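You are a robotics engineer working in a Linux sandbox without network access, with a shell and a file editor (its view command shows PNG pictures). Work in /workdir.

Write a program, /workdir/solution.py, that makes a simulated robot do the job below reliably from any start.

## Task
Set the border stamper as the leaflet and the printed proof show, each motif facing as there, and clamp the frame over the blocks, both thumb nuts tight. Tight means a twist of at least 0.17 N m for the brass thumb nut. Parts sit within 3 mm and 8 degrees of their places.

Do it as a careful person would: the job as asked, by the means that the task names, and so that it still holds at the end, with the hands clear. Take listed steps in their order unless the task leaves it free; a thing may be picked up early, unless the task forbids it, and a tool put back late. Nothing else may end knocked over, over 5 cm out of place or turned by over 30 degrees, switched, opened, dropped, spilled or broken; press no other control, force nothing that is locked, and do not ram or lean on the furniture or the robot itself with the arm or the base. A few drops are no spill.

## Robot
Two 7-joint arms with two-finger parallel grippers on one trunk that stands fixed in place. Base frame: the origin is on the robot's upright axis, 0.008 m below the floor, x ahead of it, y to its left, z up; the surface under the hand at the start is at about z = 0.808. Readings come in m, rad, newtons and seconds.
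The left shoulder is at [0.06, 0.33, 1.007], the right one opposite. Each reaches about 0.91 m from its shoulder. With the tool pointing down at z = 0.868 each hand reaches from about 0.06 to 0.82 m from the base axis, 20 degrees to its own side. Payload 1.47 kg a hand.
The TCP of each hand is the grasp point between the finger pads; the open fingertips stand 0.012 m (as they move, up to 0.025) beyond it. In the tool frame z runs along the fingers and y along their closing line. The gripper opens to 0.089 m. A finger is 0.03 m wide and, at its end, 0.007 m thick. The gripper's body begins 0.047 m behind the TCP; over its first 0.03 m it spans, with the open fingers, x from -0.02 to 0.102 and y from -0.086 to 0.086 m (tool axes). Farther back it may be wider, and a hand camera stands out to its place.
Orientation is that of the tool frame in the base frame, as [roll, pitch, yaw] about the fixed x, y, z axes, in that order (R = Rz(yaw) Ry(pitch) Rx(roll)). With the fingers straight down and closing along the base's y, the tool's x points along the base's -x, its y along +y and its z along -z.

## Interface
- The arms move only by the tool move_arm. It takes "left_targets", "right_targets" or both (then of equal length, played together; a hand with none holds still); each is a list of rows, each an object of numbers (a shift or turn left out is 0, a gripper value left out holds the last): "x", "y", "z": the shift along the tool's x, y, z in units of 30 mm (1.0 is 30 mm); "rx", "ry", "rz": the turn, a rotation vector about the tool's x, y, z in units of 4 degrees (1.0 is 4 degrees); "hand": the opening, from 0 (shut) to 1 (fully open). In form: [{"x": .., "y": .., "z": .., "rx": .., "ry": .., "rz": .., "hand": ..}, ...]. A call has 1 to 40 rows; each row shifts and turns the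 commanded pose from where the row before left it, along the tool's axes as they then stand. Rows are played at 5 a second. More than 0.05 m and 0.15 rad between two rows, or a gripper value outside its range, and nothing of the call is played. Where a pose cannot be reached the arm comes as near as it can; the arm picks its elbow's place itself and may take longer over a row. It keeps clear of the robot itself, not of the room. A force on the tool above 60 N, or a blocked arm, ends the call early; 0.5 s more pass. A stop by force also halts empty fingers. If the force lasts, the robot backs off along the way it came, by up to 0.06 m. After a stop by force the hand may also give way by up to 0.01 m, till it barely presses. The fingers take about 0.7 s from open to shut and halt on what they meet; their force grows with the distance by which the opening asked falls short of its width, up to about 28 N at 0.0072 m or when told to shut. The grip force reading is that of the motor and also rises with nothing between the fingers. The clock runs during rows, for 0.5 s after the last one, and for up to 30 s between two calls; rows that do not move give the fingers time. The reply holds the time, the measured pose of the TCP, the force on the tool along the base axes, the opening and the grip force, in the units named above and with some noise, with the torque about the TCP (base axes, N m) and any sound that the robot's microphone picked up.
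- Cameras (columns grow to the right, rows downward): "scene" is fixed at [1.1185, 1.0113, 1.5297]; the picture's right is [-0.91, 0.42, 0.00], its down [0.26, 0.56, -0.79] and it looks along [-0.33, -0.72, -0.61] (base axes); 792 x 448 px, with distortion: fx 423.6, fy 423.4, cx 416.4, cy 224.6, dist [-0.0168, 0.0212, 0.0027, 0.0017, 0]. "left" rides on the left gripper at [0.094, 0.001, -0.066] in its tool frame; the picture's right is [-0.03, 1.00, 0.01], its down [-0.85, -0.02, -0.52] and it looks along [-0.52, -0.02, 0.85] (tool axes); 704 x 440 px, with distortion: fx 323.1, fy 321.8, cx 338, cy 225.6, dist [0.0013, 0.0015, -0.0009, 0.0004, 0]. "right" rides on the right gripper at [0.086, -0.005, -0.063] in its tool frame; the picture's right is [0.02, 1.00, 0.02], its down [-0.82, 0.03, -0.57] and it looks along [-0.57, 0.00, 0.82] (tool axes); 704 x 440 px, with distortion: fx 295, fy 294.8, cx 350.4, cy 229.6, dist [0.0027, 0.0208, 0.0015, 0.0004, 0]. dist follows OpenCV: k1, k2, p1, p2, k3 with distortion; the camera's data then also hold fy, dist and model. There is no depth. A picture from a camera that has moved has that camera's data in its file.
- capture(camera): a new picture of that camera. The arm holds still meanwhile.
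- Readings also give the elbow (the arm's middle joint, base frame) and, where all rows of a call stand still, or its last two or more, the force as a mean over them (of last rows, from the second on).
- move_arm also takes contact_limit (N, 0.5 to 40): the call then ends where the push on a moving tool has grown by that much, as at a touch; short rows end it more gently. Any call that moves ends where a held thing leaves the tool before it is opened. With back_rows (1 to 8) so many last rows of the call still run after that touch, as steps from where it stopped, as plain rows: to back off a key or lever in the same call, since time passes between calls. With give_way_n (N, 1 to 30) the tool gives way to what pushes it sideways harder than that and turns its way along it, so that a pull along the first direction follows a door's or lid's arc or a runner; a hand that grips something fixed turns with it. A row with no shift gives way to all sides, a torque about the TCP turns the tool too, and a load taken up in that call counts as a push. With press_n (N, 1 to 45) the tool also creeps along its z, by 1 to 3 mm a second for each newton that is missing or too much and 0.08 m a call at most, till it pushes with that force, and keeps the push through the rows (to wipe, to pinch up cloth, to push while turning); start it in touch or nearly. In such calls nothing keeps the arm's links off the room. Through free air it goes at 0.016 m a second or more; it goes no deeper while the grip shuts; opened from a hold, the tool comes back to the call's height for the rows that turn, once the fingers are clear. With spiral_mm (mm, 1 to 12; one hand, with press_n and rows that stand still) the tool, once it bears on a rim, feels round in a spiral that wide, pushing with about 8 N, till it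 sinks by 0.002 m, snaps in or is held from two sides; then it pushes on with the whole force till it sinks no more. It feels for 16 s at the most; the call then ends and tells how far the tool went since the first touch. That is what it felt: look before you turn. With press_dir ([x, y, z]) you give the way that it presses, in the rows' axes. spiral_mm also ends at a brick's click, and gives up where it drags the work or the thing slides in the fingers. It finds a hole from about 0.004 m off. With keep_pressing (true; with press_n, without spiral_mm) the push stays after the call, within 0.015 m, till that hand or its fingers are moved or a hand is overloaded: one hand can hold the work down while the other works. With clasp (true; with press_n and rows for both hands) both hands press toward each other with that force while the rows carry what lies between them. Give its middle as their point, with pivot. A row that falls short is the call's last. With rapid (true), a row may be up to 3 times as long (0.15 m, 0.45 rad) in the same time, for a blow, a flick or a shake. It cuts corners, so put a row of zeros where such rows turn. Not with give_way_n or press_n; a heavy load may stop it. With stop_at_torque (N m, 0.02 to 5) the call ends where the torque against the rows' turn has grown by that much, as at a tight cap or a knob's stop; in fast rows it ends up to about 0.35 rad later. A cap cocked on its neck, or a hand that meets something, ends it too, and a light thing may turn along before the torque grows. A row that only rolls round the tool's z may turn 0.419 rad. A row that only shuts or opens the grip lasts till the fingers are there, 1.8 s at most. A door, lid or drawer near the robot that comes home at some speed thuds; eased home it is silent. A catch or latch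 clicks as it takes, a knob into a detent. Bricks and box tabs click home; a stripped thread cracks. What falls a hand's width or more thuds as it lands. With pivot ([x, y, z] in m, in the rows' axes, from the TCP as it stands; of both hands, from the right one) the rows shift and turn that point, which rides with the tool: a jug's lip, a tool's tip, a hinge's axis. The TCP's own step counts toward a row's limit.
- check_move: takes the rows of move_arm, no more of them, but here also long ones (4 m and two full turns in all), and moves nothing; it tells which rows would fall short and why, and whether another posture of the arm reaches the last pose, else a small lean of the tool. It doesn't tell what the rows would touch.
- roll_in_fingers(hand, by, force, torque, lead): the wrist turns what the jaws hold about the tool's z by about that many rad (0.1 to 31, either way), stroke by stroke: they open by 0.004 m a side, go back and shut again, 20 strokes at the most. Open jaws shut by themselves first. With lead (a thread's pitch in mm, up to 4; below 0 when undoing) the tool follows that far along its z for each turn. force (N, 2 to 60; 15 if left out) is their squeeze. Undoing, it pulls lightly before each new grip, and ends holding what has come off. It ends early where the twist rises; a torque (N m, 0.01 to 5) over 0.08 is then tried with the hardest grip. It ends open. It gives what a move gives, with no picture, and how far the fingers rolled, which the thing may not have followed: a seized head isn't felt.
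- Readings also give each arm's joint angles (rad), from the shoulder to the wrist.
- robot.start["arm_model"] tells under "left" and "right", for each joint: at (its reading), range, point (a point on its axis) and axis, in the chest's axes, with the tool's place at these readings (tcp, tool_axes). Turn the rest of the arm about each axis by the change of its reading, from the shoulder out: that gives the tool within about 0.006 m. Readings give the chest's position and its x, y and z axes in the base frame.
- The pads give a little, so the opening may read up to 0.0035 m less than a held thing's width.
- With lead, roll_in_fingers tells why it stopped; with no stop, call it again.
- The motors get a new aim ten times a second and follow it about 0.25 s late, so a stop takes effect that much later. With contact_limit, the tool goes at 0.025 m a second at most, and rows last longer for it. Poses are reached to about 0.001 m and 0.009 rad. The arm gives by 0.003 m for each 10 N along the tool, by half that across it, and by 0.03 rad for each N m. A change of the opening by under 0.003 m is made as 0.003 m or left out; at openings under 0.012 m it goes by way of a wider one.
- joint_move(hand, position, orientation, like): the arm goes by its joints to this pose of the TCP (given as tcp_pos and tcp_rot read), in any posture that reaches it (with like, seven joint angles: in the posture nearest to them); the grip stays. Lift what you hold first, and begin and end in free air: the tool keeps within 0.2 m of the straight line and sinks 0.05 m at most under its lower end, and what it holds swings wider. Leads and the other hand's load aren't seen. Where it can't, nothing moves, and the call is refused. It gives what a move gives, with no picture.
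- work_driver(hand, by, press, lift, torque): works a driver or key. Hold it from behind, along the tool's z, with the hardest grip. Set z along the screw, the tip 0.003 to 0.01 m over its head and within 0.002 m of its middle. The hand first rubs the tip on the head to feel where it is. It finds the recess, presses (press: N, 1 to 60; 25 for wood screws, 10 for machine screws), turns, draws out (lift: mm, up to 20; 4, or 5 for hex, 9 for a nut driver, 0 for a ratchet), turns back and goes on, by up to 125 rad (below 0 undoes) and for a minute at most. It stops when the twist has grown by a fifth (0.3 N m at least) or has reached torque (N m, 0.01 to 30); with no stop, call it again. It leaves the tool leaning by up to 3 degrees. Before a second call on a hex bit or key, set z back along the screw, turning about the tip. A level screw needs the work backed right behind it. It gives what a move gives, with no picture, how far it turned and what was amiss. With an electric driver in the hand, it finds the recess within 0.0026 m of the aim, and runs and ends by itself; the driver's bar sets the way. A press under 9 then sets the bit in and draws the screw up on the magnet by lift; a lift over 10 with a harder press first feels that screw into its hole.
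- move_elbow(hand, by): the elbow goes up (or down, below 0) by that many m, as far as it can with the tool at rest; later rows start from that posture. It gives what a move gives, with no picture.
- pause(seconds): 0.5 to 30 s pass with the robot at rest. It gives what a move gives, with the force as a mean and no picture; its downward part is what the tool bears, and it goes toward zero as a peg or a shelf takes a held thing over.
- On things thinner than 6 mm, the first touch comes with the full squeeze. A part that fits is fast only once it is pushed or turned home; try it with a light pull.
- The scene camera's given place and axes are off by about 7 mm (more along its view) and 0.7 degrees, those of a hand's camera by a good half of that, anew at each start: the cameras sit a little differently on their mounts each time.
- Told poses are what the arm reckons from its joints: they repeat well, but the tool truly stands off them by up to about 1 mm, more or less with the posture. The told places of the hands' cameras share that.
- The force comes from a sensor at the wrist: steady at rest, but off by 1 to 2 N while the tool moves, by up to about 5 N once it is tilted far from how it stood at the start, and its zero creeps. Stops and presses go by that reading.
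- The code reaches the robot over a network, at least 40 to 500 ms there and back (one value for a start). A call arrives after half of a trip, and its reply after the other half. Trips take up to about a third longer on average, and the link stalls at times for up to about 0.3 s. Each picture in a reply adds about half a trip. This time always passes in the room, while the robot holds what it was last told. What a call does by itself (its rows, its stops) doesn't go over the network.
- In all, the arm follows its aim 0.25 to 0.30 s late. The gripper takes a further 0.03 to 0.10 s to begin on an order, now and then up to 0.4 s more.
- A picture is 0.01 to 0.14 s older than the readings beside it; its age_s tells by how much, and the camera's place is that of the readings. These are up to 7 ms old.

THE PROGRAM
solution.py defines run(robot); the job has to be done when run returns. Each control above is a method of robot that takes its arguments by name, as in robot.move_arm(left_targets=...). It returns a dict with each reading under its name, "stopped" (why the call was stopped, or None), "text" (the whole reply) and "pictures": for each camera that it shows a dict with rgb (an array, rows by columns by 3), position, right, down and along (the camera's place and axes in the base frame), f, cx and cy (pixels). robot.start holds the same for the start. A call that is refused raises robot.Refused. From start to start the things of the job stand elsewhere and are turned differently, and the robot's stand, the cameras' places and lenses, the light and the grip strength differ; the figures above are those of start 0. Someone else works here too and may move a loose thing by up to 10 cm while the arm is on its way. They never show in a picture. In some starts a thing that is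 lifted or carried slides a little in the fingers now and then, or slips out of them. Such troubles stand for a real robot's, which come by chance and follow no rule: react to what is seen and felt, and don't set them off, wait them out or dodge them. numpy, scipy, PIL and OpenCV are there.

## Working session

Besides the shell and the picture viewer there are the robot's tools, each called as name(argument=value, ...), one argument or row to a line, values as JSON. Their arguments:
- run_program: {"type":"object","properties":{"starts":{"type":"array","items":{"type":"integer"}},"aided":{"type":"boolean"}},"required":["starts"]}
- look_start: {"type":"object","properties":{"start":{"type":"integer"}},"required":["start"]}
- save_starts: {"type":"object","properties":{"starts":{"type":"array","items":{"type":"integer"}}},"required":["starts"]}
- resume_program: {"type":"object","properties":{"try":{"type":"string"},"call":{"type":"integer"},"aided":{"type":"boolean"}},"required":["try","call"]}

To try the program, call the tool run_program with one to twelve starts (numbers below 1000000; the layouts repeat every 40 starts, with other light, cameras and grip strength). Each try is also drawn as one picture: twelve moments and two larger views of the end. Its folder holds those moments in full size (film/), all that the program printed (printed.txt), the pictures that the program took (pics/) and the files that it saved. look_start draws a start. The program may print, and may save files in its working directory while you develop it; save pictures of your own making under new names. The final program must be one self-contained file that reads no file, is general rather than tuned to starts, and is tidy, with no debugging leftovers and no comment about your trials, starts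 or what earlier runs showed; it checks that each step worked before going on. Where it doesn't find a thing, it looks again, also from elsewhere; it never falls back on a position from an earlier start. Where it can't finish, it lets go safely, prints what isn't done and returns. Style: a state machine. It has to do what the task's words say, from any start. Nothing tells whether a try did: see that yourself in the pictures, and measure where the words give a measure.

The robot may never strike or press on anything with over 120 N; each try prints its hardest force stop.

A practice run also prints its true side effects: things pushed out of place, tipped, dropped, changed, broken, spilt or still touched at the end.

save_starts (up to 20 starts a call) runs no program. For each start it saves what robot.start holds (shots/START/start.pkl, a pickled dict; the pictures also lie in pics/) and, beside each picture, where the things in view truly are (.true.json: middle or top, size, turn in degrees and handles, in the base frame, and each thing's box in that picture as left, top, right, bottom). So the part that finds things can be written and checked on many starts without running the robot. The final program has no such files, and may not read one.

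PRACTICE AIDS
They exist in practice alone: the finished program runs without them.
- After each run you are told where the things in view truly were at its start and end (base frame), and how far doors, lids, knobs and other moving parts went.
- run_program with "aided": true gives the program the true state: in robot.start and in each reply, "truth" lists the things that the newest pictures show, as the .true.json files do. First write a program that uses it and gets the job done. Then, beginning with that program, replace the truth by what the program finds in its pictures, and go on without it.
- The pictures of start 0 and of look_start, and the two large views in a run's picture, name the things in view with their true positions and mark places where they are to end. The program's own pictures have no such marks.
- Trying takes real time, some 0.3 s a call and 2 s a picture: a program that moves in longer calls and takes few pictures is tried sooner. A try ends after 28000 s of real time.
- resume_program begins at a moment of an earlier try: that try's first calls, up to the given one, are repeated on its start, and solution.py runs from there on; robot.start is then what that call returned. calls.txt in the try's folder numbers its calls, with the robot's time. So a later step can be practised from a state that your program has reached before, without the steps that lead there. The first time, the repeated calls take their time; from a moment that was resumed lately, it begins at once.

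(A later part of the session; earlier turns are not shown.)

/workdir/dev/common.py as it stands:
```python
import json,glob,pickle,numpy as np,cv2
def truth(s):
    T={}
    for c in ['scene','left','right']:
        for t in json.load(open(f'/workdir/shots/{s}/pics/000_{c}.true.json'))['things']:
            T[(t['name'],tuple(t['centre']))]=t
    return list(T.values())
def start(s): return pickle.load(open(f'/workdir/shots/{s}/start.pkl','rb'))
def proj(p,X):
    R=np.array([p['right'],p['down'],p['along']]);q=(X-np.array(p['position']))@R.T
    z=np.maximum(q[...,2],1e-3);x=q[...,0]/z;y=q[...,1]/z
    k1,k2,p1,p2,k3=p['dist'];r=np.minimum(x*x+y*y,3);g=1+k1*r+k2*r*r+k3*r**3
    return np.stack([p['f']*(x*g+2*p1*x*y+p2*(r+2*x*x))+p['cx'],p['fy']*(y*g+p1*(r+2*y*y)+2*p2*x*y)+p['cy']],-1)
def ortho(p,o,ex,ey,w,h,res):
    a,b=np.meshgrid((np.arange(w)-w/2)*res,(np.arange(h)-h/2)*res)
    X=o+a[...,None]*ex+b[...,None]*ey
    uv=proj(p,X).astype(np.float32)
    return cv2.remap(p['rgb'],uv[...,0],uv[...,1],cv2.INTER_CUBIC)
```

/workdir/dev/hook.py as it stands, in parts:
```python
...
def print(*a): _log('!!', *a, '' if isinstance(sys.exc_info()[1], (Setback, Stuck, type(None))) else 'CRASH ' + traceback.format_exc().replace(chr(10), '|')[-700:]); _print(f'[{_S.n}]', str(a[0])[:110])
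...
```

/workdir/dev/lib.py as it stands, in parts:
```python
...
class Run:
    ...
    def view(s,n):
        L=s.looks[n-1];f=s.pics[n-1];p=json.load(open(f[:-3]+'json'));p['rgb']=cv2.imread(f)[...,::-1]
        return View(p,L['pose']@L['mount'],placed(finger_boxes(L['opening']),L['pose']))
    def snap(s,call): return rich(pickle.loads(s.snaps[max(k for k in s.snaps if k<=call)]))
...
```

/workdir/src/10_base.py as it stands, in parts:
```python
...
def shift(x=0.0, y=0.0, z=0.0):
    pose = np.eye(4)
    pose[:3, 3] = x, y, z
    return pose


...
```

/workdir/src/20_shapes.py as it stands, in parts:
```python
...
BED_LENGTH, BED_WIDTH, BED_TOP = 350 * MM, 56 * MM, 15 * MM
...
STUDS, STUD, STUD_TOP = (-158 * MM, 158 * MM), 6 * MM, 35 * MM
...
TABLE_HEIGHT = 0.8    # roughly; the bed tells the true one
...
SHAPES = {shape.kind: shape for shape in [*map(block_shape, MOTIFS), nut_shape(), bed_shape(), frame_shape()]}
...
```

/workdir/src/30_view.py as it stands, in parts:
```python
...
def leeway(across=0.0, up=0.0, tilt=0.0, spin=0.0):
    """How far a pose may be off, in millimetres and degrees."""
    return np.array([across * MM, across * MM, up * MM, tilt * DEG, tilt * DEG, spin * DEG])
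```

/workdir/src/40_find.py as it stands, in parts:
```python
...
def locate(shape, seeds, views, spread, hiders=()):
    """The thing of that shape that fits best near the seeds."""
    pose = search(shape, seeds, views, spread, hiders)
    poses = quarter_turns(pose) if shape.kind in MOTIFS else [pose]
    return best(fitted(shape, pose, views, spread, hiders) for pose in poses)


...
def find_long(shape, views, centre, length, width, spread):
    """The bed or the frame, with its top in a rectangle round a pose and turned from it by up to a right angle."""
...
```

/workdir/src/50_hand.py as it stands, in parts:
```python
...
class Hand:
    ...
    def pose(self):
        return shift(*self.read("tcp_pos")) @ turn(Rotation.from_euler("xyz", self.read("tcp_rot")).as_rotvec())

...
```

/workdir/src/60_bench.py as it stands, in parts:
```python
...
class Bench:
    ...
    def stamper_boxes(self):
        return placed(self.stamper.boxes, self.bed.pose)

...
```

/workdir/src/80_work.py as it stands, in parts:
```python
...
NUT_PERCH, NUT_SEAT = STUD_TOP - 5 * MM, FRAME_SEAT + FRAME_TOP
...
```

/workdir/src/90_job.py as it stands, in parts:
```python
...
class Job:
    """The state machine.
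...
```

run_program(
  starts=[40,41,43,47,49,52,58,42,45,50],
  aided=true,
)

```text
start 40: the program ran to its end; ended at 1394 s after 450 calls; force stops 0; side effects: none; picture: runs/048_start40/film.png
truly, at the start (base frame, m): stamper bed middle [0.788, 0.069, 0.825], turned -140.0 degrees; green leaf block middle [0.638, -0.117, 0.82], turned 174.0 degrees; blue flower block middle [0.554, -0.125, 0.827], turned 99.0 degrees; green leaf block middle [0.506, 0.079, 0.82], turned 117.0 degrees; yellow diamond block middle [0.507, -0.034, 0.827], turned 9.0 degrees; red heart block middle [0.451, -0.231, 0.82], turned -102.0 degrees; yellow diamond block middle [0.405, -0.084, 0.827], turned -169.0 degrees; green leaf block middle [0.559, -0.034, 0.827], turned 150.0 degrees; blue flower block middle [0.373, -0.157, 0.82], turned -22.0 degrees; green leaf block middle [0.466, -0.144, 0.827], turned -76.0 degrees; clamp frame middle [0.758, 0.141, 0.825], turned -75.0 degrees; brass thumb nut middle [0.426, 0.02, 0.815], turned 149.0 degrees; brass thumb nut middle [0.365, -0.036, 0.815], turned -151.0 degrees; block board middle [0.511, -0.075, 0.812], turned -137.0 degrees; filling cup middle [0.466, -0.392, 0.855], turned 70.0 degrees; proof board middle [0.73, 0.168, 0.816], turned -142.0 degrees
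truly, at the end (base frame, m): stamper bed middle [0.794, 0.067, 0.825], turned -140.0 degrees; green leaf block middle [0.84, 0.106, 0.83], turned -140.0 degrees; blue flower block middle [0.725, 0.009, 0.83], turned 40.0 degrees; green leaf block middle [0.886, 0.144, 0.83], turned 40.0 degrees; yellow diamond block middle [0.817, 0.087, 0.83], turned 40.0 degrees; red heart block middle [0.794, 0.067, 0.83], turned -140.0 degrees; yellow diamond block middle [0.771, 0.048, 0.83], turned -140.0 degrees; green leaf block middle [0.702, -0.01, 0.83], turned -140.0 degrees; blue flower block middle [0.863, 0.125, 0.83], turned 130.0 degrees; green leaf block middle [0.748, 0.028, 0.83], turned 40.0 degrees; clamp frame middle [0.794, 0.066, 0.828], turned 40.0 degrees; brass thumb nut middle [0.672, -0.035, 0.839], turned -125.0 degrees; brass thumb nut middle [0.915, 0.168, 0.839], turned 165.0 degrees; trigger middle [0.524, -0.5, 0.957], turned to -0.0 degrees (shut 0.0, open 17.0); water sprayer middle [0.521, -0.519, 0.905], turned -100.0 degrees; filling cup middle [0.466, -0.392, 0.855], turned 70.0 degrees
truly, parts that move: trigger turns from 0 (shut) to 17 (open) degrees: -0 at the start, -0 to -0 on the way, -0 at the end; spray button slides from 0 (shut) to 5 (open) mm: -0 at the start, -0 to -0 on the way, -0 at the end; steam dial turns from 0 (shut) to 120 (open) degrees: 0 at the start, 0 to 0 on the way, 0 at the end
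[450] The stamper is set and clamped.

start 41: the program ran to its end; ended at 2663 s after 1077 calls; force stops 0; side effects: none; picture: runs/048_start41/film.png
truly, at the start (base frame, m): stamper bed middle [0.746, 0.228, 0.811], turned -131.0 degrees; green leaf block middle [0.515, -0.031, 0.813], turned -74.0 degrees; blue flower block middle [0.621, -0.007, 0.805], turned -115.0 degrees; green leaf block middle [0.442, -0.066, 0.813], turned 91.0 degrees; yellow diamond block middle [0.466, -0.204, 0.805], turned -124.0 degrees; red heart block middle [0.538, -0.121, 0.805], turned 164.0 degrees; yellow diamond block middle [0.572, -0.077, 0.805], turned -27.0 degrees; green leaf block middle [0.303, -0.121, 0.805], turned 88.0 degrees; blue flower block middle [0.557, 0.111, 0.805], turned -121.0 degrees; green leaf block middle [0.556, 0.031, 0.813], turned -104.0 degrees; clamp frame middle [0.653, 0.284, 0.814], turned -130.0 degrees; brass thumb nut middle [0.324, -0.015, 0.806], turned -126.0 degrees; brass thumb nut middle [0.372, -0.063, 0.809], turned 57.0 degrees; block board middle [0.472, -0.007, 0.797], turned -128.0 degrees; proof board middle [0.634, 0.3, 0.802], turned -130.0 degrees; filling cup middle [0.526, -0.365, 0.841], turned -1.0 degrees
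truly, at the end (base frame, m): stamper bed middle [0.524, -0.016, 0.817], turned -134.0 degrees; green leaf block middle [0.482, -0.058, 0.821], turned 46.0 degrees; blue flower block middle [0.462, -0.08, 0.821], turned -134.0 degrees; green leaf block middle [0.566, 0.027, 0.821], turned -135.0 degrees; yellow diamond block middle [0.503, -0.037, 0.821], turned 46.0 degrees; red heart block middle [0.524, -0.016, 0.821], turned -134.0 degrees; yellow diamond block middle [0.545, 0.006, 0.821], turned 46.0 degrees; green leaf block middle [0.607, 0.071, 0.821], turned 46.0 degrees; blue flower block middle [0.587, 0.049, 0.821], turned 137.0 degrees; green leaf block middle [0.441, -0.101, 0.821], turned -134.0 degrees; clamp frame middle [0.524, -0.015, 0.819], turned 46.0 degrees; brass thumb nut middle [0.633, 0.099, 0.851], turned 66.0 degrees; brass thumb nut middle [0.634, 0.098, 0.836], turned -60.0 degrees; trigger middle [0.617, -0.403, 0.943], turned to -0.0 degrees (shut 0.0, open 17.0)
truly, parts that move: trigger turns from 0 (shut) to 17 (open) degrees: -0 at the start, -0 to -0 on the way, -0 at the end; spray button slides from 0 (shut) to 5 (open) mm: -0 at the start, -0 to -0 on the way, -0 at the end; filler flap turns from 0 (shut) to 125 (open) degrees: 0 at the start, 0 to 0 on the way, 0 at the end; steam dial turns from 0 (shut) to 120 (open) degrees: 0 at the start, 0 to 0 on the way, 0 at the end
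[194] PULL_BED: the bed has slipped out of the fingers
[224] STOW_FRAME: there is no way to take the frame
[406] PUT_FRAME: stopped in row 4 (left hand): the held thing left the tool; the commanded pose is now the measured 
[617] PUT_NUT: the nut has slipped out of the fingers
[711] PUT_NUT: the nut is not where it was
[806] PUT_NUT: the nut is not where it was
[836] PUT_NUT: the nut is not where it was
[1071] PUT_NUT: the nut did not go into its place
[1077] Not done: 2 of the nuts are not tight; the stamper is not back in its place.

start 43: the program ran to its end; ended at 900 s after 395 calls; force stops 0; side effects: none; picture: runs/048_start43/film.png
truly, at the start (base frame, m): stamper bed middle [0.786, 0.034, 0.813], turned -130.0 degrees; green leaf block middle [0.518, -0.343, 0.807], turned -60.0 degrees; blue flower block middle [0.37, -0.283, 0.807], turned 19.0 degrees; green leaf block middle [0.586, -0.273, 0.811], turned 60.0 degrees; yellow diamond block middle [0.502, -0.265, 0.815], turned -127.0 degrees; red heart block middle [0.44, -0.232, 0.815], turned 164.0 degrees; yellow diamond block middle [0.317, -0.247, 0.807], turned -101.0 degrees; green leaf block middle [0.596, -0.142, 0.815], turned -152.0 degrees; blue flower block middle [0.662, -0.175, 0.807], turned -70.0 degrees; green leaf block middle [0.356, -0.152, 0.807], turned -4.0 degrees; clamp frame middle [0.704, 0.097, 0.815], turned -133.0 degrees; brass thumb nut middle [0.492, -0.04, 0.811], turned 64.0 degrees; brass thumb nut middle [0.546, -0.069, 0.811], turned 59.0 degrees; block board middle [0.518, -0.173, 0.799], turned -121.0 degrees; trigger middle [0.603, -0.524, 0.945], turned to -0.0 degrees (shut 0.0, open 17.0); filling cup middle [0.522, -0.485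, 0.843], turned 12.0 degrees
truly, at the end (base frame, m): stamper bed middle [0.543, -0.159, 0.82], turned -151.0 degrees; green leaf block middle [0.518, -0.343, 0.807], turned -60.0 degrees; blue flower block middle [0.342, -0.307, 0.807], turned -101.0 degrees; green leaf block middle [0.479, -0.098, 0.815], turned 49.0 degrees; yellow diamond block middle [0.517, -0.173, 0.824], turned -151.0 degrees; red heart block middle [0.544, -0.159, 0.824], turned -151.0 degrees; yellow diamond block middle [0.317, -0.247, 0.807], turned -101.0 degrees; green leaf block middle [0.439, -0.216, 0.825], turned -151.0 degrees; blue flower block middle [0.465, -0.203, 0.825], turned 29.0 degrees; green leaf block middle [0.356, -0.152, 0.807], turned -4.0 degrees; clamp frame middle [0.704, 0.097, 0.815], turned -133.0 degrees; brass thumb nut middle [0.492, -0.04, 0.811], turned 64.0 degrees; brass thumb nut middle [0.546, -0.069, 0.811], turned 59.0 degrees; trigger middle [0.603, -0.524, 0.945], turned to -0.0 degrees (shut 0.0, open 17.0); filling cup middle [0.522, -0.485, 0.843], turned 12.0 degrees
truly, parts that move: trigger turns from 0 (shut) to 17 (open) degrees: -0 at the start, -0 to -0 on the way, -0 at the end; filler flap turns from 0 (shut) to 125 (open) degrees: 0 at the start, 0 to 0 on the way, 0 at the end; spray button slides from 0 (shut) to 5 (open) mm: -0 at the start, -0 to -0 on the way, -0 at the end; steam dial turns from 0 (shut) to 120 (open) degrees: 0 at the start, 0 to 0 on the way, 0 at the end
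[119] CLEAR_LANE: stopped in row 8 (right hand): the held thing left the tool; the commanded pose is now the measure
[219] PULL_BED: the bed did not slide: stopped in row 19 (right hand): the force on the tool changed by as much as w
[260] RECOVER: the frame is not in sight
[299] RECOVER: the frame is not in sight
[338] RECOVER: the frame is not in sight
[390] STOW_FRAME: the frame is not where it was
[395] Not done: 5 blocks are not set; the frame is not on; 2 of the nuts are not tight; the stamper is not back in i

start 47: the program ran to its end; ended at 1485 s after 499 calls; force stops 0; side effects: none; picture: runs/048_start47/film.png
truly, at the start (base frame, m): stamper bed middle [0.798, 0.126, 0.82], turned -138.0 degrees; green leaf block middle [0.331, -0.108, 0.814], turned 30.0 degrees; blue flower block middle [0.526, -0.162, 0.822], turned -10.0 degrees; green leaf block middle [0.382, -0.024, 0.814], turned 174.0 degrees; yellow diamond block middle [0.653, -0.049, 0.822], turned 0.0 degrees; red heart block middle [0.584, -0.011, 0.822], turned -150.0 degrees; yellow diamond block middle [0.578, -0.093, 0.822], turned -170.0 degrees; green leaf block middle [0.534, -0.053, 0.822], turned -24.0 degrees; blue flower block middle [0.416, -0.197, 0.814], turned -156.0 degrees; green leaf block middle [0.477, 0.067, 0.814], turned -135.0 degrees; clamp frame middle [0.708, 0.2, 0.822], turned -131.0 degrees; brass thumb nut middle [0.357, -0.169, 0.81], turned 103.0 degrees; brass thumb nut middle [0.381, -0.277, 0.81], turned -170.0 degrees; block board middle [0.524, -0.062, 0.806], turned -134.0 degrees; filling cup middle [0.47, -0.37, 0.85], turned 76.0 degrees; trigger middle [0.574, -0.438, 0.952], turned to -0.0 degrees (shut 0.0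, open 17.0)
truly, at the end (base frame, m): stamper bed middle [0.794, 0.12, 0.82], turned -138.0 degrees; green leaf block middle [0.838, 0.16, 0.824], turned -138.0 degrees; blue flower block middle [0.727, 0.061, 0.824], turned 132.0 degrees; green leaf block middle [0.704, 0.041, 0.824], turned -138.0 degrees; yellow diamond block middle [0.771, 0.1, 0.824], turned 42.0 degrees; red heart block middle [0.793, 0.12, 0.824], turned -138.0 degrees; yellow diamond block middle [0.816, 0.139, 0.824], turned -138.0 degrees; green leaf block middle [0.749, 0.08, 0.824], turned 42.0 degrees; blue flower block middle [0.861, 0.179, 0.824], turned 42.0 degrees; green leaf block middle [0.883, 0.199, 0.824], turned 42.0 degrees; clamp frame middle [0.793, 0.12, 0.822], turned 42.0 degrees; brass thumb nut middle [0.912, 0.225, 0.834], turned 66.0 degrees; brass thumb nut middle [0.675, 0.015, 0.834], turned -7.0 degrees; trigger middle [0.574, -0.438, 0.952], turned to -0.0 degrees (shut 0.0, open 17.0); filling cup middle [0.47, -0.37, 0.85], turned 76.0 degrees; water sprayer middle [0.559, -0.45, 0.9], turned -142.0 degrees
truly, parts that move: trigger turns from 0 (shut) to 17 (open) degrees: -0 at the start, -0 to -0 on the way, -0 at the end; spray button slides from 0 (shut) to 5 (open) mm: -0 at the start, -0 to -0 on the way, -0 at the end; steam dial turns from 0 (shut) to 120 (open) degrees: 0 at the start, 0 to 0 on the way, 0 at the end
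[139] CLEAR_LANE: the heart is not where it was
[392] PUT_NUT: stopped in row 7 (left hand): the held thing left the tool; the commanded pose is now the measured on
[499] The stamper is set and clamped.

start 49: the program ran to its end; ended at 1364 s after 446 calls; force stops 0; side effects: none; picture: runs/048_start49/film.png
truly, at the start (base frame, m): stamper bed middle [0.778, 0.064, 0.819], turned -140.0 degrees; green leaf block middle [0.419, 0.019, 0.813], turned 132.0 degrees; blue flower block middle [0.522, -0.102, 0.821], turned 85.0 degrees; green leaf block middle [0.391, -0.198, 0.813], turned 41.0 degrees; yellow diamond block middle [0.511, -0.015, 0.821], turned 112.0 degrees; red heart block middle [0.417, -0.124, 0.821], turned 159.0 degrees; yellow diamond block middle [0.564, -0.173, 0.813], turned -157.0 degrees; green leaf block middle [0.413, -0.262, 0.813], turned 79.0 degrees; blue flower block middle [0.606, -0.078, 0.821], turned 171.0 degrees; green leaf block middle [0.324, -0.181, 0.813], turned -53.0 degrees; clamp frame middle [0.715, 0.15, 0.822], turned -133.0 degrees; brass thumb nut middle [0.33, -0.052, 0.809], turned 10.0 degrees; brass thumb nut middle [0.568, -0.024, 0.817], turned -36.0 degrees; filling cup middle [0.418, -0.361, 0.849], turned 41.0 degrees; trigger middle [0.522, -0.491, 0.951], turned to -0.0 degrees (shut 0.0, open 17.0); block board middle [0.482, -0.09, 0.806], turned -139.0 degrees
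truly, at the end (base frame, m): stamper bed middle [0.783, 0.067, 0.819], turned -140.0 degrees; green leaf block middle [0.83, 0.105, 0.823], turned -140.0 degrees; blue flower block middle [0.853, 0.125, 0.823], turned 40.0 degrees; green leaf block middle [0.691, -0.01, 0.823], turned -140.0 degrees; yellow diamond block middle [0.807, 0.086, 0.823], turned 40.0 degrees; red heart block middle [0.784, 0.067, 0.823], turned -140.0 degrees; yellow diamond block middle [0.761, 0.048, 0.823], turned -140.0 degrees; green leaf block middle [0.876, 0.143, 0.823], turned 40.0 degrees; blue flower block middle [0.714, 0.009, 0.823], turned -140.0 degrees; green leaf block middle [0.737, 0.029, 0.823], turned 40.0 degrees; clamp frame middle [0.783, 0.068, 0.822], turned -141.0 degrees; brass thumb nut middle [0.905, 0.167, 0.833], turned 55.0 degrees; brass thumb nut middle [0.661, -0.034, 0.833], turned -121.0 degrees; trigger middle [0.522, -0.491, 0.951], turned to -0.0 degrees (shut 0.0, open 17.0); water sprayer middle [0.503, -0.496, 0.899], turned -164.0 degrees; filling cup middle [0.418, -0.361, 0.849], turned 41.0 degrees
truly, parts that move: trigger turns from 0 (shut) to 17 (open) degrees: -0 at the start, -0 to -0 on the way, -0 at the end; spray button slides from 0 (shut) to 5 (open) mm: -0 at the start, -0 to -0 on the way, -0 at the end; steam dial turns from 0 (shut) to 120 (open) degrees: 0 at the start, 0 to 0 on the way, 0 at the end
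[446] The stamper is set and clamped.

start 52: the program ran to its end; ended at 1490 s after 476 calls; force stops 0; side effects: none; picture: runs/048_start52/film.png
truly, at the start (base frame, m): stamper bed middle [0.757, 0.248, 0.815], turned -130.0 degrees; green leaf block middle [0.312, -0.016, 0.81], turned 49.0 degrees; blue flower block middle [0.36, 0.073, 0.81], turned 4.0 degrees; green leaf block middle [0.501, 0.085, 0.817], turned 14.0 degrees; yellow diamond block middle [0.478, -0.138, 0.81], turned 171.0 degrees; red heart block middle [0.506, 0.016, 0.817], turned -109.0 degrees; yellow diamond block middle [0.509, -0.049, 0.817], turned 22.0 degrees; green leaf block middle [0.475, 0.209, 0.81], turned 57.0 degrees; blue flower block middle [0.441, 0.152, 0.81], turned -38.0 degrees; green leaf block middle [0.506, 0.144, 0.817], turned -60.0 degrees; clamp frame middle [0.701, 0.327, 0.818], turned -125.0 degrees; brass thumb nut middle [0.418, -0.115, 0.805], turned -143.0 degrees; brass thumb nut middle [0.655, 0.066, 0.809], turned -89.0 degrees; block board middle [0.506, 0.041, 0.802], turned -132.0 degrees; filling cup middle [0.542, -0.274, 0.845], turned 45.0 degrees; wooden clapper middle [0.625, -0.22, 0.821], turned -39.0 degrees
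truly, at the end (base frame, m): stamper bed middle [0.761, 0.248, 0.815], turned -131.0 degrees; green leaf block middle [0.84, 0.338, 0.82], turned 49.0 degrees; blue flower block middle [0.702, 0.18, 0.82], turned -131.0 degrees; green leaf block middle [0.721, 0.203, 0.82], turned 49.0 degrees; yellow diamond block middle [0.78, 0.271, 0.82], turned -131.0 degrees; red heart block middle [0.761, 0.248, 0.82], turned -131.0 degrees; yellow diamond block middle [0.741, 0.225, 0.82], turned -131.0 degrees; green leaf block middle [0.682, 0.158, 0.82], turned -131.0 degrees; blue flower block middle [0.82, 0.316, 0.82], turned 49.0 degrees; green leaf block middle [0.8, 0.293, 0.82], turned -131.0 degrees; clamp frame middle [0.76, 0.247, 0.818], turned -131.0 degrees; brass thumb nut middle [0.864, 0.367, 0.829], turned -51.0 degrees; brass thumb nut middle [0.657, 0.129, 0.829], turned -111.0 degrees; creased tea-dyed calico middle [0.5, -0.65, 0.849], its own corners [[0.502, -0.467, 0.849], [0.332, -0.67, 0.849], [0.491, -0.814, 0.849], [0.66, -0.614, 0.849]], 100% lying open
truly, parts that move: trigger turns from 0 (shut) to 17 (open) degrees: -0 at the start, -0 to -0 on the way, -0 at the end; filler flap turns from 0 (shut) to 125 (open) degrees: 0 at the start, 0 to 0 on the way, 0 at the end; spray button slides from 0 (shut) to 5 (open) mm: -0 at the start, -0 to -0 on the way, -0 at the end; steam dial turns from 0 (shut) to 120 (open) degrees: 0 at the start, 0 to 0 on the way, 0 at the end
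[263] SET_BLOCK: the leaf is not where it was
[476] The stamper is set and clamped.

start 58: the program ran to its end; ended at 1653 s after 470 calls; force stops 0; side effects: none; picture: runs/048_start58/film.png
truly, at the start (base frame, m): stamper bed middle [0.559, 0.235, 0.826], turned -94.0 degrees; green leaf block middle [0.401, -0.103, 0.828], turned 6.0 degrees; blue flower block middle [0.56, -0.112, 0.824], turned 93.0 degrees; green leaf block middle [0.334, -0.16, 0.82], turned 49.0 degrees; yellow diamond block middle [0.409, -0.241, 0.82], turned -15.0 degrees; red heart block middle [0.468, -0.253, 0.82], turned -39.0 degrees; yellow diamond block middle [0.545, -0.009, 0.828], turned -118.0 degrees; green leaf block middle [0.577, -0.173, 0.82], turned 98.0 degrees; blue flower block middle [0.489, -0.073, 0.828], turned 7.0 degrees; green leaf block middle [0.375, -0.004, 0.828], turned -82.0 degrees; clamp frame middle [0.435, 0.247, 0.825], turned -59.0 degrees; brass thumb nut middle [0.399, -0.058, 0.824], turned -107.0 degrees; brass thumb nut middle [0.528, -0.26, 0.816], turned 17.0 degrees; proof board middle [0.431, 0.25, 0.816], turned -94.0 degrees; block board middle [0.46, -0.082, 0.812], turned -94.0 degrees
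truly, at the end (base frame, m): stamper bed middle [0.559, 0.233, 0.826], turned -94.0 degrees; green leaf block middle [0.55, 0.114, 0.83], turned -94.0 degrees; blue flower block middle [0.567, 0.323, 0.83], turned 176.0 degrees; green leaf block middle [0.563, 0.293, 0.83], turned -94.0 degrees; yellow diamond block middle [0.562, 0.263, 0.83], turned 86.0 degrees; red heart block middle [0.56, 0.234, 0.83], turned -94.0 degrees; yellow diamond block middle [0.557, 0.204, 0.83], turned -94.0 degrees; green leaf block middle [0.555, 0.174, 0.83], turned 86.0 degrees; blue flower block middle [0.553, 0.144, 0.83], turned -94.0 degrees; green leaf block middle [0.569, 0.353, 0.83], turned 86.0 degrees; clamp frame middle [0.558, 0.233, 0.828], turned -94.0 degrees; brass thumb nut middle [0.571, 0.391, 0.84], turned -3.0 degrees; brass thumb nut middle [0.547, 0.076, 0.84], turned 93.0 degrees; leaflet middle [0.512, 0.676, 0.941], turned -94.0 degrees
truly, parts that move: trigger turns from 0 (shut) to 17 (open) degrees: -0 at the start, -0 to -0 on the way, -0 at the end; spray button slides from 0 (shut) to 5 (open) mm: -0 at the start, -0 to -0 on the way, -0 at the end; steam dial turns from 0 (shut) to 120 (open) degrees: 0 at the start, 0 to 0 on the way, 0 at the end; filler flap turns from 0 (shut) to 125 (open) degrees: 0 at the start, 0 to 0 on the way, 0 at the end
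[253] SET_BLOCK: the fingers met something on their way to the leaf
[470] The stamper is set and clamped.

start 42: the program ran to its end; ended at 1640 s after 575 calls; force stops 0; side effects: none; picture: runs/048_start42/film.png
truly, at the start (base frame, m): stamper bed middle [0.715, 0.251, 0.812], turned -90.0 degrees; green leaf block middle [0.723, 0.03, 0.815], turned -137.0 degrees; blue flower block middle [0.621, -0.18, 0.815], turned -94.0 degrees; green leaf block middle [0.658, -0.109, 0.815], turned 34.0 degrees; yellow diamond block middle [0.584, -0.227, 0.806], turned 102.0 degrees; red heart block middle [0.6, -0.113, 0.815], turned 68.0 degrees; yellow diamond block middle [0.732, -0.065, 0.815], turned 67.0 degrees; green leaf block middle [0.64, -0.238, 0.806], turned 87.0 degrees; blue flower block middle [0.682, -0.054, 0.815], turned 144.0 degrees; green leaf block middle [0.727, -0.225, 0.806], turned 169.0 degrees; clamp frame middle [0.614, 0.213, 0.81], turned -155.0 degrees; brass thumb nut middle [0.794, -0.147, 0.802], turned 17.0 degrees; brass thumb nut middle [0.604, 0.011, 0.81], turned 96.0 degrees; proof board middle [0.6, 0.232, 0.803], turned -83.0 degrees; block board middle [0.678, -0.082, 0.799], turned -84.0 degrees
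truly, at the end (base frame, m): stamper bed middle [0.716, 0.247, 0.812], turned -89.0 degrees; green leaf block middle [0.716, 0.306, 0.816], turned -90.0 degrees; blue flower block middle [0.716, 0.336, 0.816], turned -180.0 degrees; green leaf block middle [0.716, 0.366, 0.816], turned 91.0 degrees; yellow diamond block middle [0.716, 0.276, 0.816], turned 91.0 degrees; red heart block middle [0.716, 0.247, 0.816], turned -89.0 degrees; yellow diamond block middle [0.716, 0.217, 0.816], turned 90.0 degrees; green leaf block middle [0.717, 0.187, 0.816], turned 91.0 degrees; blue flower block middle [0.717, 0.157, 0.816], turned -179.0 degrees; green leaf block middle [0.717, 0.127, 0.816], turned -89.0 degrees; clamp frame middle [0.716, 0.248, 0.815], turned 91.0 degrees; brass thumb nut middle [0.715, 0.405, 0.826], turned 14.0 degrees; brass thumb nut middle [0.717, 0.089, 0.826], turned 10.0 degrees
truly, parts that move: spray button slides from 0 (shut) to 5 (open) mm: -0 at the start, -0 to -0 on the way, -0 at the end; steam dial turns from 0 (shut) to 120 (open) degrees: 0 at the start, 0 to 0 on the way, 0 at the end; filler flap turns from 0 (shut) to 125 (open) degrees: 0 at the start, 0 to 0 on the way, 0 at the end
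[21] FIND_BED: the bed is not in sight
[41] FIND_BED: the bed is not in sight
[487] TIGHTEN_NUT: the nut has not come tight
[575] The stamper is set and clamped.

start 45: the program ran to its end; ended at 1739 s after 608 calls; force stops 0; side effects: none; picture: runs/048_start45/film.png
truly, at the start (base frame, m): stamper bed middle [0.815, 0.259, 0.824], turned -136.0 degrees; green leaf block middle [0.453, -0.014, 0.823], turned -45.0 degrees; blue flower block middle [0.542, 0.053, 0.826], turned -154.0 degrees; green leaf block middle [0.445, 0.102, 0.818], turned -117.0 degrees; yellow diamond block middle [0.692, 0.059, 0.818], turned 121.0 degrees; red heart block middle [0.587, 0.017, 0.826], turned -94.0 degrees; yellow diamond block middle [0.49, 0.126, 0.823], turned 158.0 degrees; green leaf block middle [0.392, -0.023, 0.818], turned 3.0 degrees; blue flower block middle [0.598, -0.085, 0.818], turned -89.0 degrees; green leaf block middle [0.634, -0.018, 0.818], turned -38.0 degrees; clamp frame middle [0.729, 0.32, 0.822], turned -29.0 degrees; brass thumb nut middle [0.45, -0.09, 0.814], turned -100.0 degrees; brass thumb nut middle [0.489, -0.061, 0.814], turned -35.0 degrees; block board middle [0.56, 0.06, 0.811], turned -128.0 degrees; filling cup middle [0.596, -0.299, 0.854], turned 54.0 degrees; trigger middle [0.686, -0.32, 0.956], turned to -0.0 degrees (shut 0.0, open 17.0)
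truly, at the end (base frame, m): stamper bed middle [0.813, 0.247, 0.824], turned -134.0 degrees; green leaf block middle [0.897, 0.333, 0.828], turned 46.0 degrees; blue flower block middle [0.75, 0.183, 0.828], turned -134.0 degrees; green leaf block middle [0.855, 0.29, 0.828], turned -134.0 degrees; yellow diamond block middle [0.792, 0.226, 0.828], turned -134.0 degrees; red heart block middle [0.813, 0.247, 0.828], turned -134.0 degrees; yellow diamond block middle [0.834, 0.268, 0.828], turned 46.0 degrees; green leaf block middle [0.73, 0.162, 0.828], turned -134.0 degrees; blue flower block middle [0.876, 0.311, 0.828], turned -134.0 degrees; green leaf block middle [0.771, 0.205, 0.828], turned 46.0 degrees; clamp frame middle [0.813, 0.248, 0.827], turned -134.0 degrees; brass thumb nut middle [0.703, 0.134, 0.838], turned 17.0 degrees; brass thumb nut middle [0.923, 0.361, 0.838], turned 137.0 degrees
truly, parts that move: trigger turns from 0 (shut) to 17 (open) degrees: -0 at the start, -0 to -0 on the way, -0 at the end; spray button slides from 0 (shut) to 5 (open) mm: -0 at the start, -0 to -0 on the way, -0 at the end; steam dial turns from 0 (shut) to 120 (open) degrees: 0 at the start, 0 to 0 on the way, 0 at the end
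[210] PULL_BED: the bed has slipped out of the fingers
[396] PUT_FRAME: stopped in row 19 (left hand): the held thing left the tool; the commanded pose is now the measured
[608] The stamper is set and clamped.

start 50: the program ran to its end; ended at 1563 s after 541 calls; force stops 0; side effects: none; picture: runs/048_start50/film.png
truly, at the start (base frame, m): stamper bed middle [0.811, 0.102, 0.81], turned -141.0 degrees; green leaf block middle [0.566, -0.011, 0.812], turned -90.0 degrees; blue flower block middle [0.657, -0.124, 0.804], turned -159.0 degrees; green leaf block middle [0.57, -0.213, 0.804], turned 70.0 degrees; yellow diamond block middle [0.682, -0.071, 0.804], turned 146.0 degrees; red heart block middle [0.464, -0.266, 0.804], turned -87.0 degrees; yellow diamond block middle [0.49, -0.098, 0.812], turned 25.0 degrees; green leaf block middle [0.537, 0.046, 0.812], turned 78.0 degrees; blue flower block middle [0.545, -0.078, 0.812], turned -167.0 degrees; green leaf block middle [0.361, -0.131, 0.804], turned -77.0 degrees; clamp frame middle [0.717, 0.158, 0.808], turned 171.0 degrees; brass thumb nut middle [0.437, -0.175, 0.8], turned -29.0 degrees; brass thumb nut middle [0.444, -0.071, 0.808], turned 156.0 degrees; block board middle [0.52, -0.084, 0.797], turned -137.0 degrees; filling cup middle [0.491, -0.383, 0.84], turned -4.0 degrees; trigger middle [0.566, -0.475, 0.942], turned to -0.0 degrees (shut 0.0, open 17.0)
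truly, at the end (base frame, m): stamper bed middle [0.812, 0.1, 0.81], turned -140.0 degrees; green leaf block middle [0.859, 0.139, 0.814], turned -140.0 degrees; blue flower block middle [0.882, 0.158, 0.814], turned -140.0 degrees; green leaf block middle [0.719, 0.024, 0.814], turned -140.0 degrees; yellow diamond block middle [0.835, 0.12, 0.814], turned 39.0 degrees; red heart block middle [0.812, 0.101, 0.814], turned -141.0 degrees; yellow diamond block middle [0.789, 0.081, 0.814], turned 40.0 degrees; green leaf block middle [0.766, 0.062, 0.814], turned 40.0 degrees; blue flower block middle [0.743, 0.043, 0.814], turned -140.0 degrees; green leaf block middle [0.905, 0.177, 0.814], turned 40.0 degrees; clamp frame middle [0.812, 0.1, 0.813], turned 39.0 degrees; brass thumb nut middle [0.934, 0.201, 0.824], turned -156.0 degrees; brass thumb nut middle [0.69, 0.0, 0.824], turned -145.0 degrees; trigger middle [0.566, -0.475, 0.942], turned to -0.0 degrees (shut 0.0, open 17.0); filling cup middle [0.491, -0.383, 0.84], turned -4.0 degrees; water sprayer middle [0.575, -0.493, 0.89], turned -64.0 degrees
truly, parts that move: trigger turns from 0 (shut) to 17 (open) degrees: -0 at the start, -0 to -0 on the way, -0 at the end; filler flap turns from 0 (shut) to 125 (open) degrees: 0 at the start, 0 to 0 on the way, 0 at the end; spray button slides from 0 (shut) to 5 (open) mm: -0 at the start, -0 to -0 on the way, -0 at the end; steam dial turns from 0 (shut) to 120 (open) degrees: 0 at the start, 0 to 0 on the way, 0 at the end
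[402] TIGHTEN_NUT: the nut has not come tight
[541] The stamper is set and clamped.
```

```bash
cd /workdir; timeout 100 python dev/verdict.py 048 | cut -c1-60; grep -aH "NOTE\|CRASH\|EMPTYF" runs/048*/log.txt | cut -c1-200 | head; dev/lg 048_start43 0 395 200 | grep -a "STOW\|frame\|place\|PULL\|held bed\|!!" ; dev/lg 048_start43 205 240 140 | grep -av parts; echo; dev/lg 048_start41 185 260 140 | grep -av "parts\|elbow"
```

```text
048_start40 OK worst 1.4 bed moved 6 0.0 puts 2 failedfits 0
048_start41 ['nut@-158 [-0. -0.  7.] y0.0 t0', 'nut@158 [-31
048_start42 OK worst 2.4 bed moved 4 1.0 puts 4 failedfits 0
048_start43 ['leaf@-120 [146. -84. -10.] y20.0 t0', 'flower@
048_start45 OK worst 1.5 bed moved 12 2.0 puts 4 failedfits 
048_start47 OK worst 1.8 bed moved 7 0.0 puts 2 failedfits 0
048_start49 OK worst 1.9 bed moved 6 0.0 puts 3 failedfits 0
048_start50 OK worst 1.9 bed moved 2 1.0 puts 4 failedfits 0
048_start52 OK worst 1.7 bed moved 4 -1.0 puts 2 failedfits 
048_start58 OK worst 1.8 bed moved 2 0.0 puts 1 failedfits 0
[55 p16] STOW_FRAME cpu 56
[61 p18] place (306.7 -60.9 0.0 y-21.0 t0.0) board (331.1 -70.4 0.0 y9.4 t0.0) cup [564.5 137. 0. ]
[119 p25] !! CLEAR_LANE: stopped in row 8 (right hand): the held thing left the tool; the commanded pose is now the measured one 
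[140 p31] STOW_FRAME cpu 85
[203 p41] PULL_BED cpu 101
[210 p42] held bed 55.9 27.3 (157.7 0.0 23.2 y-180.0 t179.9)
[219 p42] !! PULL_BED: the bed did not slide: stopped in row 19 (right hand): the force on the tool changed by as much as was asked; the commanded pose now lies on the row's line, as far along as the 
[260 p54] !! RECOVER: the frame is not in sight 
[299 p66] !! RECOVER: the frame is not in sight 
[338 p78] !! RECOVER: the frame is not in sight 
[386 p93] STOW_FRAME cpu 292
[390 p94] !! STOW_FRAME: the frame is not where it was 
[395 p94] !! Not done: 5 blocks are not set; the frame is not on; 2 of the nuts are not tight; the stamper is not back in its place. 
[205 p41] elbow right [0.3019, -0.2711, 1.1691] None
[207 p42] bed True (-1.5 0.5 1.1 y-0.1 t0.2) 0.67 err[-0.7 -0.8 -0.1] y-0.6 t0
[209 p42] feel False [ 0.5 -0.1 -0.5] 0.11 [-0.5 -0.7 0.3]
[210 p42] held bed 55.9 27.3 (157.7 0.0 23.2 y-180.0 t179.9)
[219 p42] !! PULL_BED: the bed did not slide: stopped in row 19 (right hand): the force on the tool changed by as much as was asked; the com
[219 p42] RECOVER cpu 102
[221 p42] feel True [ 0.1 -0.1 39.1] 0.11 [-0.5 0.2 0.7]
[232 p45] bed True (303.7 -59.3 6.8 y-20.8 t0.4) 0.70 err[-0.3 -0. -1.4] y-0.3 t1

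[187 p37] bed True (2.4 -5.1 -0.0 y-0.8 t0.0) 0.63 err[-0.6 0.6 0.5] y-0.2 t0
[191 p37] feel False [-1.2 0. -0.9] -0.14 [-0.1 -0.1 0.1]
[192 p37] held bed 56.1 27.9 (-158.7 -0.0 24.4 y0.0 t179.9)
[194 p37] !! PULL_BED: the bed has slipped out of the fingers 
[194 p37] RECOVER cpu 123
[206 p40] bed True (51.2 -2.0 -0.0 y1.0 t0.0) 0.72 err[-0.8 -0.6 0.5] y-0.3 t0
[224 p46] STOW_FRAME cpu 159
[224 p46] !! STOW_FRAME: there is no way to take the frame 
[224 p46] RECOVER cpu 160
[236 p49] bed True (51.2 -1.9 -0.0 y1.1 t0.0) 0.73 err[-0.8 -0.7 0.5] y-0.3 t0
[254 p55] STOW_FRAME cpu 219
[254 p55] COUNT_PARTS cpu 219
[254 p55] CLEAR_LANE cpu 219
[254 p55] CHECK_LANE cpu 219
```

```bash
cd /workdir; dev/lg 048_start41 560 840 150 | grep -av "elbow\|bed True\|COUNT" | awk '/feel/{n++; if(n>6) next} !/feel/{n=0} {print}' | head -60; for s in 42 50; do grep -a " roll \| press\|held nut" runs/048_start$s/log.txt | grep -a -A99 "held nut" | sed -E 's/^\[([0-9]+).*s\] +/\1 /; s/the twist at the wrist rose to the torque asked for/T/; s/the jaws are shut, and hold nothing/EMPTY/; s/(z [0-9.]+).*/\1/; s/None //; s/ \(.*//; s/ +/ /g' | tr '\n' ';'; echo; done
```

```text
[560 p107] feel True [ 0.1 -0.1 5.8] 0.00 [-0.2 0.7 0.3]
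[561 p107] feel True [-1.9 -1.8 5.8] -0.15 [-0.9 0.6 -0.2]
[562 p107] feel True [ 0. -0.1 5.8] -0.00 [-0.8 0.5 0.3]
[563 p107] feel True [-0.9 -1.4 5.8] -0.20 [-0.9 0.4 -0.2]
[564 p107] feel True [0.1 0. 5.8] -0.00 [-0.8 0.3 0.4]
[565 p107] feel True [-2.7 -2. 5.8] -0.25 [-0.9 0.4 -0.2]
[608 p107] FIT False left nut tool off [ 1.1 -0.9 -2.9] lean 3 head 0
[612 p108] load (0.1 -0.1 34.3 y180.0 t177.5) err[-0. -0.5 0.4] y14.2 t3
[613 p108] feel True [-0.8 -0.5 10.2] -0.12 [-2.4 -1.5 -9.4]
[614 p108] feel True [-1.1 -1.1 10.9] -0.20 [-1.6 -1. -9. ]
[615 p108] feel True [-0.2 -1. 7.2] 0.24 [-1.9 -0.5 -8.3]
[616 p108] feel True [-0.1 0. 9.6] 0.02 [-1.4 -0.6 -9.1]
[617 p108] feel True [ 0.3 -0. 15.9] 0.09 [-0.6 0. 0.8]
[617 p108] !! PUT_NUT: the nut has slipped out of the fingers 
[617 p108] RECOVER cpu 360
[638 p114] parts nut(458.3 -157.0 12.6 y95.2 t89.4)0.78
[647 p117] parts nut(458.3 -157.0 12.6 y95.2 t89.4)0.78
[656 p120] parts nut(458.3 -157.0 12.6 y95.2 t89.4)0.78
[665 p123] parts nut(457.9 -156.8 12.7 y-85.5 t90.4)0.74
[674 p126] parts nut(457.9 -156.8 12.7 y-85.5 t90.4)0.74
[683 p129] parts nut(457.9 -157.2 12.7 y-85.2 t90.2)0.78
[693 p132] parts nut(457.9 -157.2 12.7 y-85.2 t90.2)0.78
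[702 p135] parts nut(183.6 -8.5 32.2 y-23.6 t46.5)0.64 nut(457.9 -157.2 12.7 y-85.2 t90.2)0.78
[702 p135] PUT_NUT cpu 591
[711 p138] parts nut(457.9 -157.2 12.7 y-85.2 t90.2)0.78
[711 p138] !! PUT_NUT: the nut is not where it was 
[711 p138] RECOVER cpu 601
[732 p144] parts nut(457.9 -157.2 12.7 y-85.2 t90.2)0.78
[741 p147] parts nut(457.9 -157.2 12.7 y-85.2 t90.2)0.78
[750 p150] parts nut(457.9 -157.2 12.7 y-85.2 t90.2)0.78
[759 p153] parts nut(457.5 -156.9 12.8 y-84.9 t90.7)0.74
[768 p156] parts nut(457.5 -156.9 12.8 y-84.9 t90.7)0.74
[778 p159] parts nut(458.1 -157.0 12.6 y95.0 t89.9)0.73
[788 p162] parts nut(458.1 -157.0 12.6 y95.0 t89.9)0.73
[797 p165] parts nut(182.2 -7.0 31.9 y-18.1 t40.5)0.65 nut(458.1 -157.0 12.6 y95.0 t89.9)0.73
[797 p165] PUT_NUT cpu 840
[806 p168] parts nut(458.1 -157.0 12.6 y95.0 t89.9)0.73
[806 p168] !! PUT_NUT: the nut is not where it was 
[806 p168] RECOVER cpu 853
[827 p174] parts nut(179.3 -0.1 26.1 y17.4 t21.1)0.49 nut(458.1 -157.0 12.6 y95.0 t89.9)0.73
[827 p174] PUT_NUT cpu 911
[836 p177] parts nut(458.1 -157.0 12.6 y95.0 t89.9)0.73
[836 p177] !! PUT_NUT: the nut is not where it was 
[836 p177] RECOVER cpu 932
198 held nut 25.6 19.2;262 press [0.8483, 1.1717];327 press it sank and bears again, or is held from two side [1.1702, 0.8501];394 held nut 25.6 18.5;406 held nut 26.0 18.4;407 press [0.8637, 1.1727];408 roll 10.001 z 0.8621;409 roll 10.001 z 0.8607;410 roll 10.001 z 0.8591;411 roll T 3.962 z 0.858;412 roll T 0.017 z 0.8581;440 held nut 25.2 16.5;457 held nut 26.0 18.2;458 press [1.1684, 0.8673];459 roll 10.001 z 0.8671;461 roll 10.001 z 0.8648;462 roll the grip shut on nothing 8.709 z 0.8691;463 roll EMPTY 0.0 z 0.8691;464 roll EMPTY 0.0 z 0.8691;465 roll EMPTY 0.0 z 0.8691;466 roll EMPTY 0.0 z 0.8691;467 roll EMPTY 0.0 z 0.8691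;522 held nut 25.6 16.7;523 press [1.1683, 0.8623];524 roll T 1.484 z 0.8624;525 roll T 0.017 z 0.8624;
120 held nut 25.6 18.5;208 press [1.1705, 0.8425];225 press [1.1707, 0.8429];249 press [1.1705, 0.8421];264 press it sank and bears again, or is held from two side [1.1705, 0.8426];279 press [1.1705, 0.8417];294 press [1.1706, 0.8456];361 held nut 25.6 18.3;375 held nut 25.6 18.5;376 press [1.1408, 0.8618];377 roll EMPTY 0.0 z 1.1406;378 roll EMPTY 0.0 z 1.1406;379 roll EMPTY 0.0 z 1.1406;380 roll EMPTY 0.0 z 1.1406;381 roll EMPTY 0.0 z 1.1406;382 roll EMPTY 0.0 z 1.1406;436 held nut 25.6 18.0;437 press [1.1407, 0.8627];438 roll 10.001 z 0.8614;439 roll 10.001 z 0.8604;440 roll 10.001 z 0.8592;442 roll T 3.979 z 0.8569;443 roll T 0.0 z 0.8569;469 held nut 26.0 16.9;481 held nut 25.2 16.2;482 press [1.1406, 0.8616];483 roll 10.001 z 0.8605;484 roll 10.001 z 0.8585;485 roll 10.001 z 0.8574;486 roll T 4.224 z 0.8566;487 roll T 0.017 z 0.8566;
```

```bash
cd /workdir; dev/lg 048_start41 545 558 110 | grep -av elbow; echo nutfits; grep -ah "FIT .* nut" runs/04[3578]*/log.txt | sed -E 's/.*FIT (.).*off \[(.*)\].*/\1 \2/' | awk '{printf "%s%s ",$1,$4}'; echo; grep -ah "sits .* nut" runs/04[3578]*/log.txt | sed -E 's/.*\) ([0-9.]+) .*/\1/' | sort -n | head -5 | tr '\n' ' '; cat > dev/t.py <<'E'
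from lib import *
r=Run('048_start42')
for a in (4,10,16):
    views=[r.view(n) for n in range(a,a+3)]
    print([round(float(find_long(SHAPES["bed"], views[k:] + views[:k], shift(x + 0.07, y, TABLE_HEIGHT + BED_TOP),0.8, 1.0, leeway(5, 8, 0, 1)).fit),2) for k, (x, y, _) in enumerate(Job.LOOKOUTS)])
o=[];first=[]
for d in sorted(glob.glob('/workdir/runs/04[3578]*/looks.pkl')):
    r=Run(d.split('/')[-2])
    first.append(round(float(r.snap(min(r.snaps))['bench'].bed.fit),2))
    ks=[k for k in r.snaps if r.snap(k)['state']=='PUT_NUT']
    if not ks or '/043' in d: continue
    b=r.snap(min(ks))['bench']; n=max(i for i,l in enumerate(r.looks) if l['n']<=min(ks))+1
    views=[r.view(k) for k in (n-2,n-1,n)]
    o+=[round(float(locate(SHAPES['nut'],b.bed.pose@shift(x,0,NUT_PERCH),views,leeway(1.5,2,3,3),b.stamper_boxes()).fit),2) for x in STUDS]
print('bed',sorted(first));print('bare',sorted(o))
E
cd dev; timeout 500 python t.py
```

```text
[545 p106] feel True [ 0.1 -0.1 5.8] 0.00 [-0.8 0.2 0.2]
[546 p106] feel True [-10.2 -9.8 5.8] 4.48 [-1. 0.2 -0.4]
[547 p106] feel True [0.3 0. 5.8] 0.00 [-0.8 0.3 0.1]
[548 p106] feel True [-5.7 -6.6 5.8] 4.67 [-0.9 0.3 -0.4]
[549 p106] feel True [0. 0. 5.8] 0.11 [-0.7 0.1 0. ]
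[550 p106] feel True [-10. -7.5 5.8] 4.93 [-1.4 0.3 -0.1]
[551 p106] feel True [0. 0. 5.8] 0.00 [-0.9 0.2 0.3]
[551 p106] FIT False left nut tool off [ 0.5 -0.2 -2.8] lean 0 head 0
[555 p107] load (0.4 -0.2 32.1 y180.0 t176.8) err[-0.7 -0.5 0.4] y5.2 t1
[555 p107] bed True (330.9 -12.9 5.5 y-2.4 t0.4) 0.74 err[ 0.8 -0.6 0. ] y0.3 t0
[556 p107] feel True [ 1. -0.1 11. ] 0.09 [-1.1 -0.1 -0.8]
[557 p107] feel True [ 0.9 1.6 10.7] -0.02 [-0.7 0.5 0.3]
[558 p107] feel True [-0.1 -0.3 8.2] -0.06 [ 0.2 0.2 -0.5]
nutfits
T-1.2 T-1.8 T0.8 T-0.7 T0.2 T-2. T0.8 T-0.8 T-1.1 T2.2 T-0.2 T-0.7 T-1.1 T-0.4 T-1.4 T1.4 T-2.5 T0.4 T1. T-1.3 T-1.3 T-0.8 T-0.2 T-1.2 T0.3 T0.2 T0.5 T-2. T-0.7 T-1.6 T-0.2 T-0.7 T-2. T0.2 T0. T0.1 T-0.8 T-1. T0.1 F-2.6 T-1. T-1.4 T0.7 T-1.1 T0.2 T-1. T-0.2 T-2.1 T0. T-0.5 T-1. F-2.8 F-2.9 F-18.1 F-17.6 F-17.4 T-0.7 T-0.1 T0.3 T1.6 T-0.6 T-0.2 T0.9 T2.2 T0.7 T-0.9 T-0.3 T-0.1 T0.2 T-0.8 
0.76 0.77 0.77 0.77 0.80 [0.6, 0.6, 0.6]
[0.6, 0.6, 0.6]
[0.6, 0.6, 0.6]
bed [0.6, 0.6, 0.6, 0.61, 0.61, 0.62, 0.62, 0.62, 0.62, 0.63, 0.63, 0.64, 0.64, 0.64, 0.66, 0.66, 0.66, 0.71, 0.72, 0.73, 0.73, 0.74, 0.75, 0.75, 0.75, 0.76, 0.76, 0.77, 0.77, 0.78, 0.79, 0.8, 0.8, 0.81]
bare [0.04, 0.07, 0.07, 0.09, 0.09, 0.1, 0.1, 0.1, 0.1, 0.1, 0.1, 0.11, 0.11, 0.11, 0.11, 0.12, 0.12, 0.12, 0.12, 0.13, 0.14, 0.14, 0.14, 0.14, 0.14, 0.14, 0.15, 0.15, 0.15, 0.15, 0.16, 0.17, 0.17, 0.17, 0.17, 0.18, 0.18, 0.18, 0.18, 0.18, 0.19, 0.19, 0.19, 0.2, 0.2, 0.2, 0.21, 0.21, 0.24, 0.26]
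```

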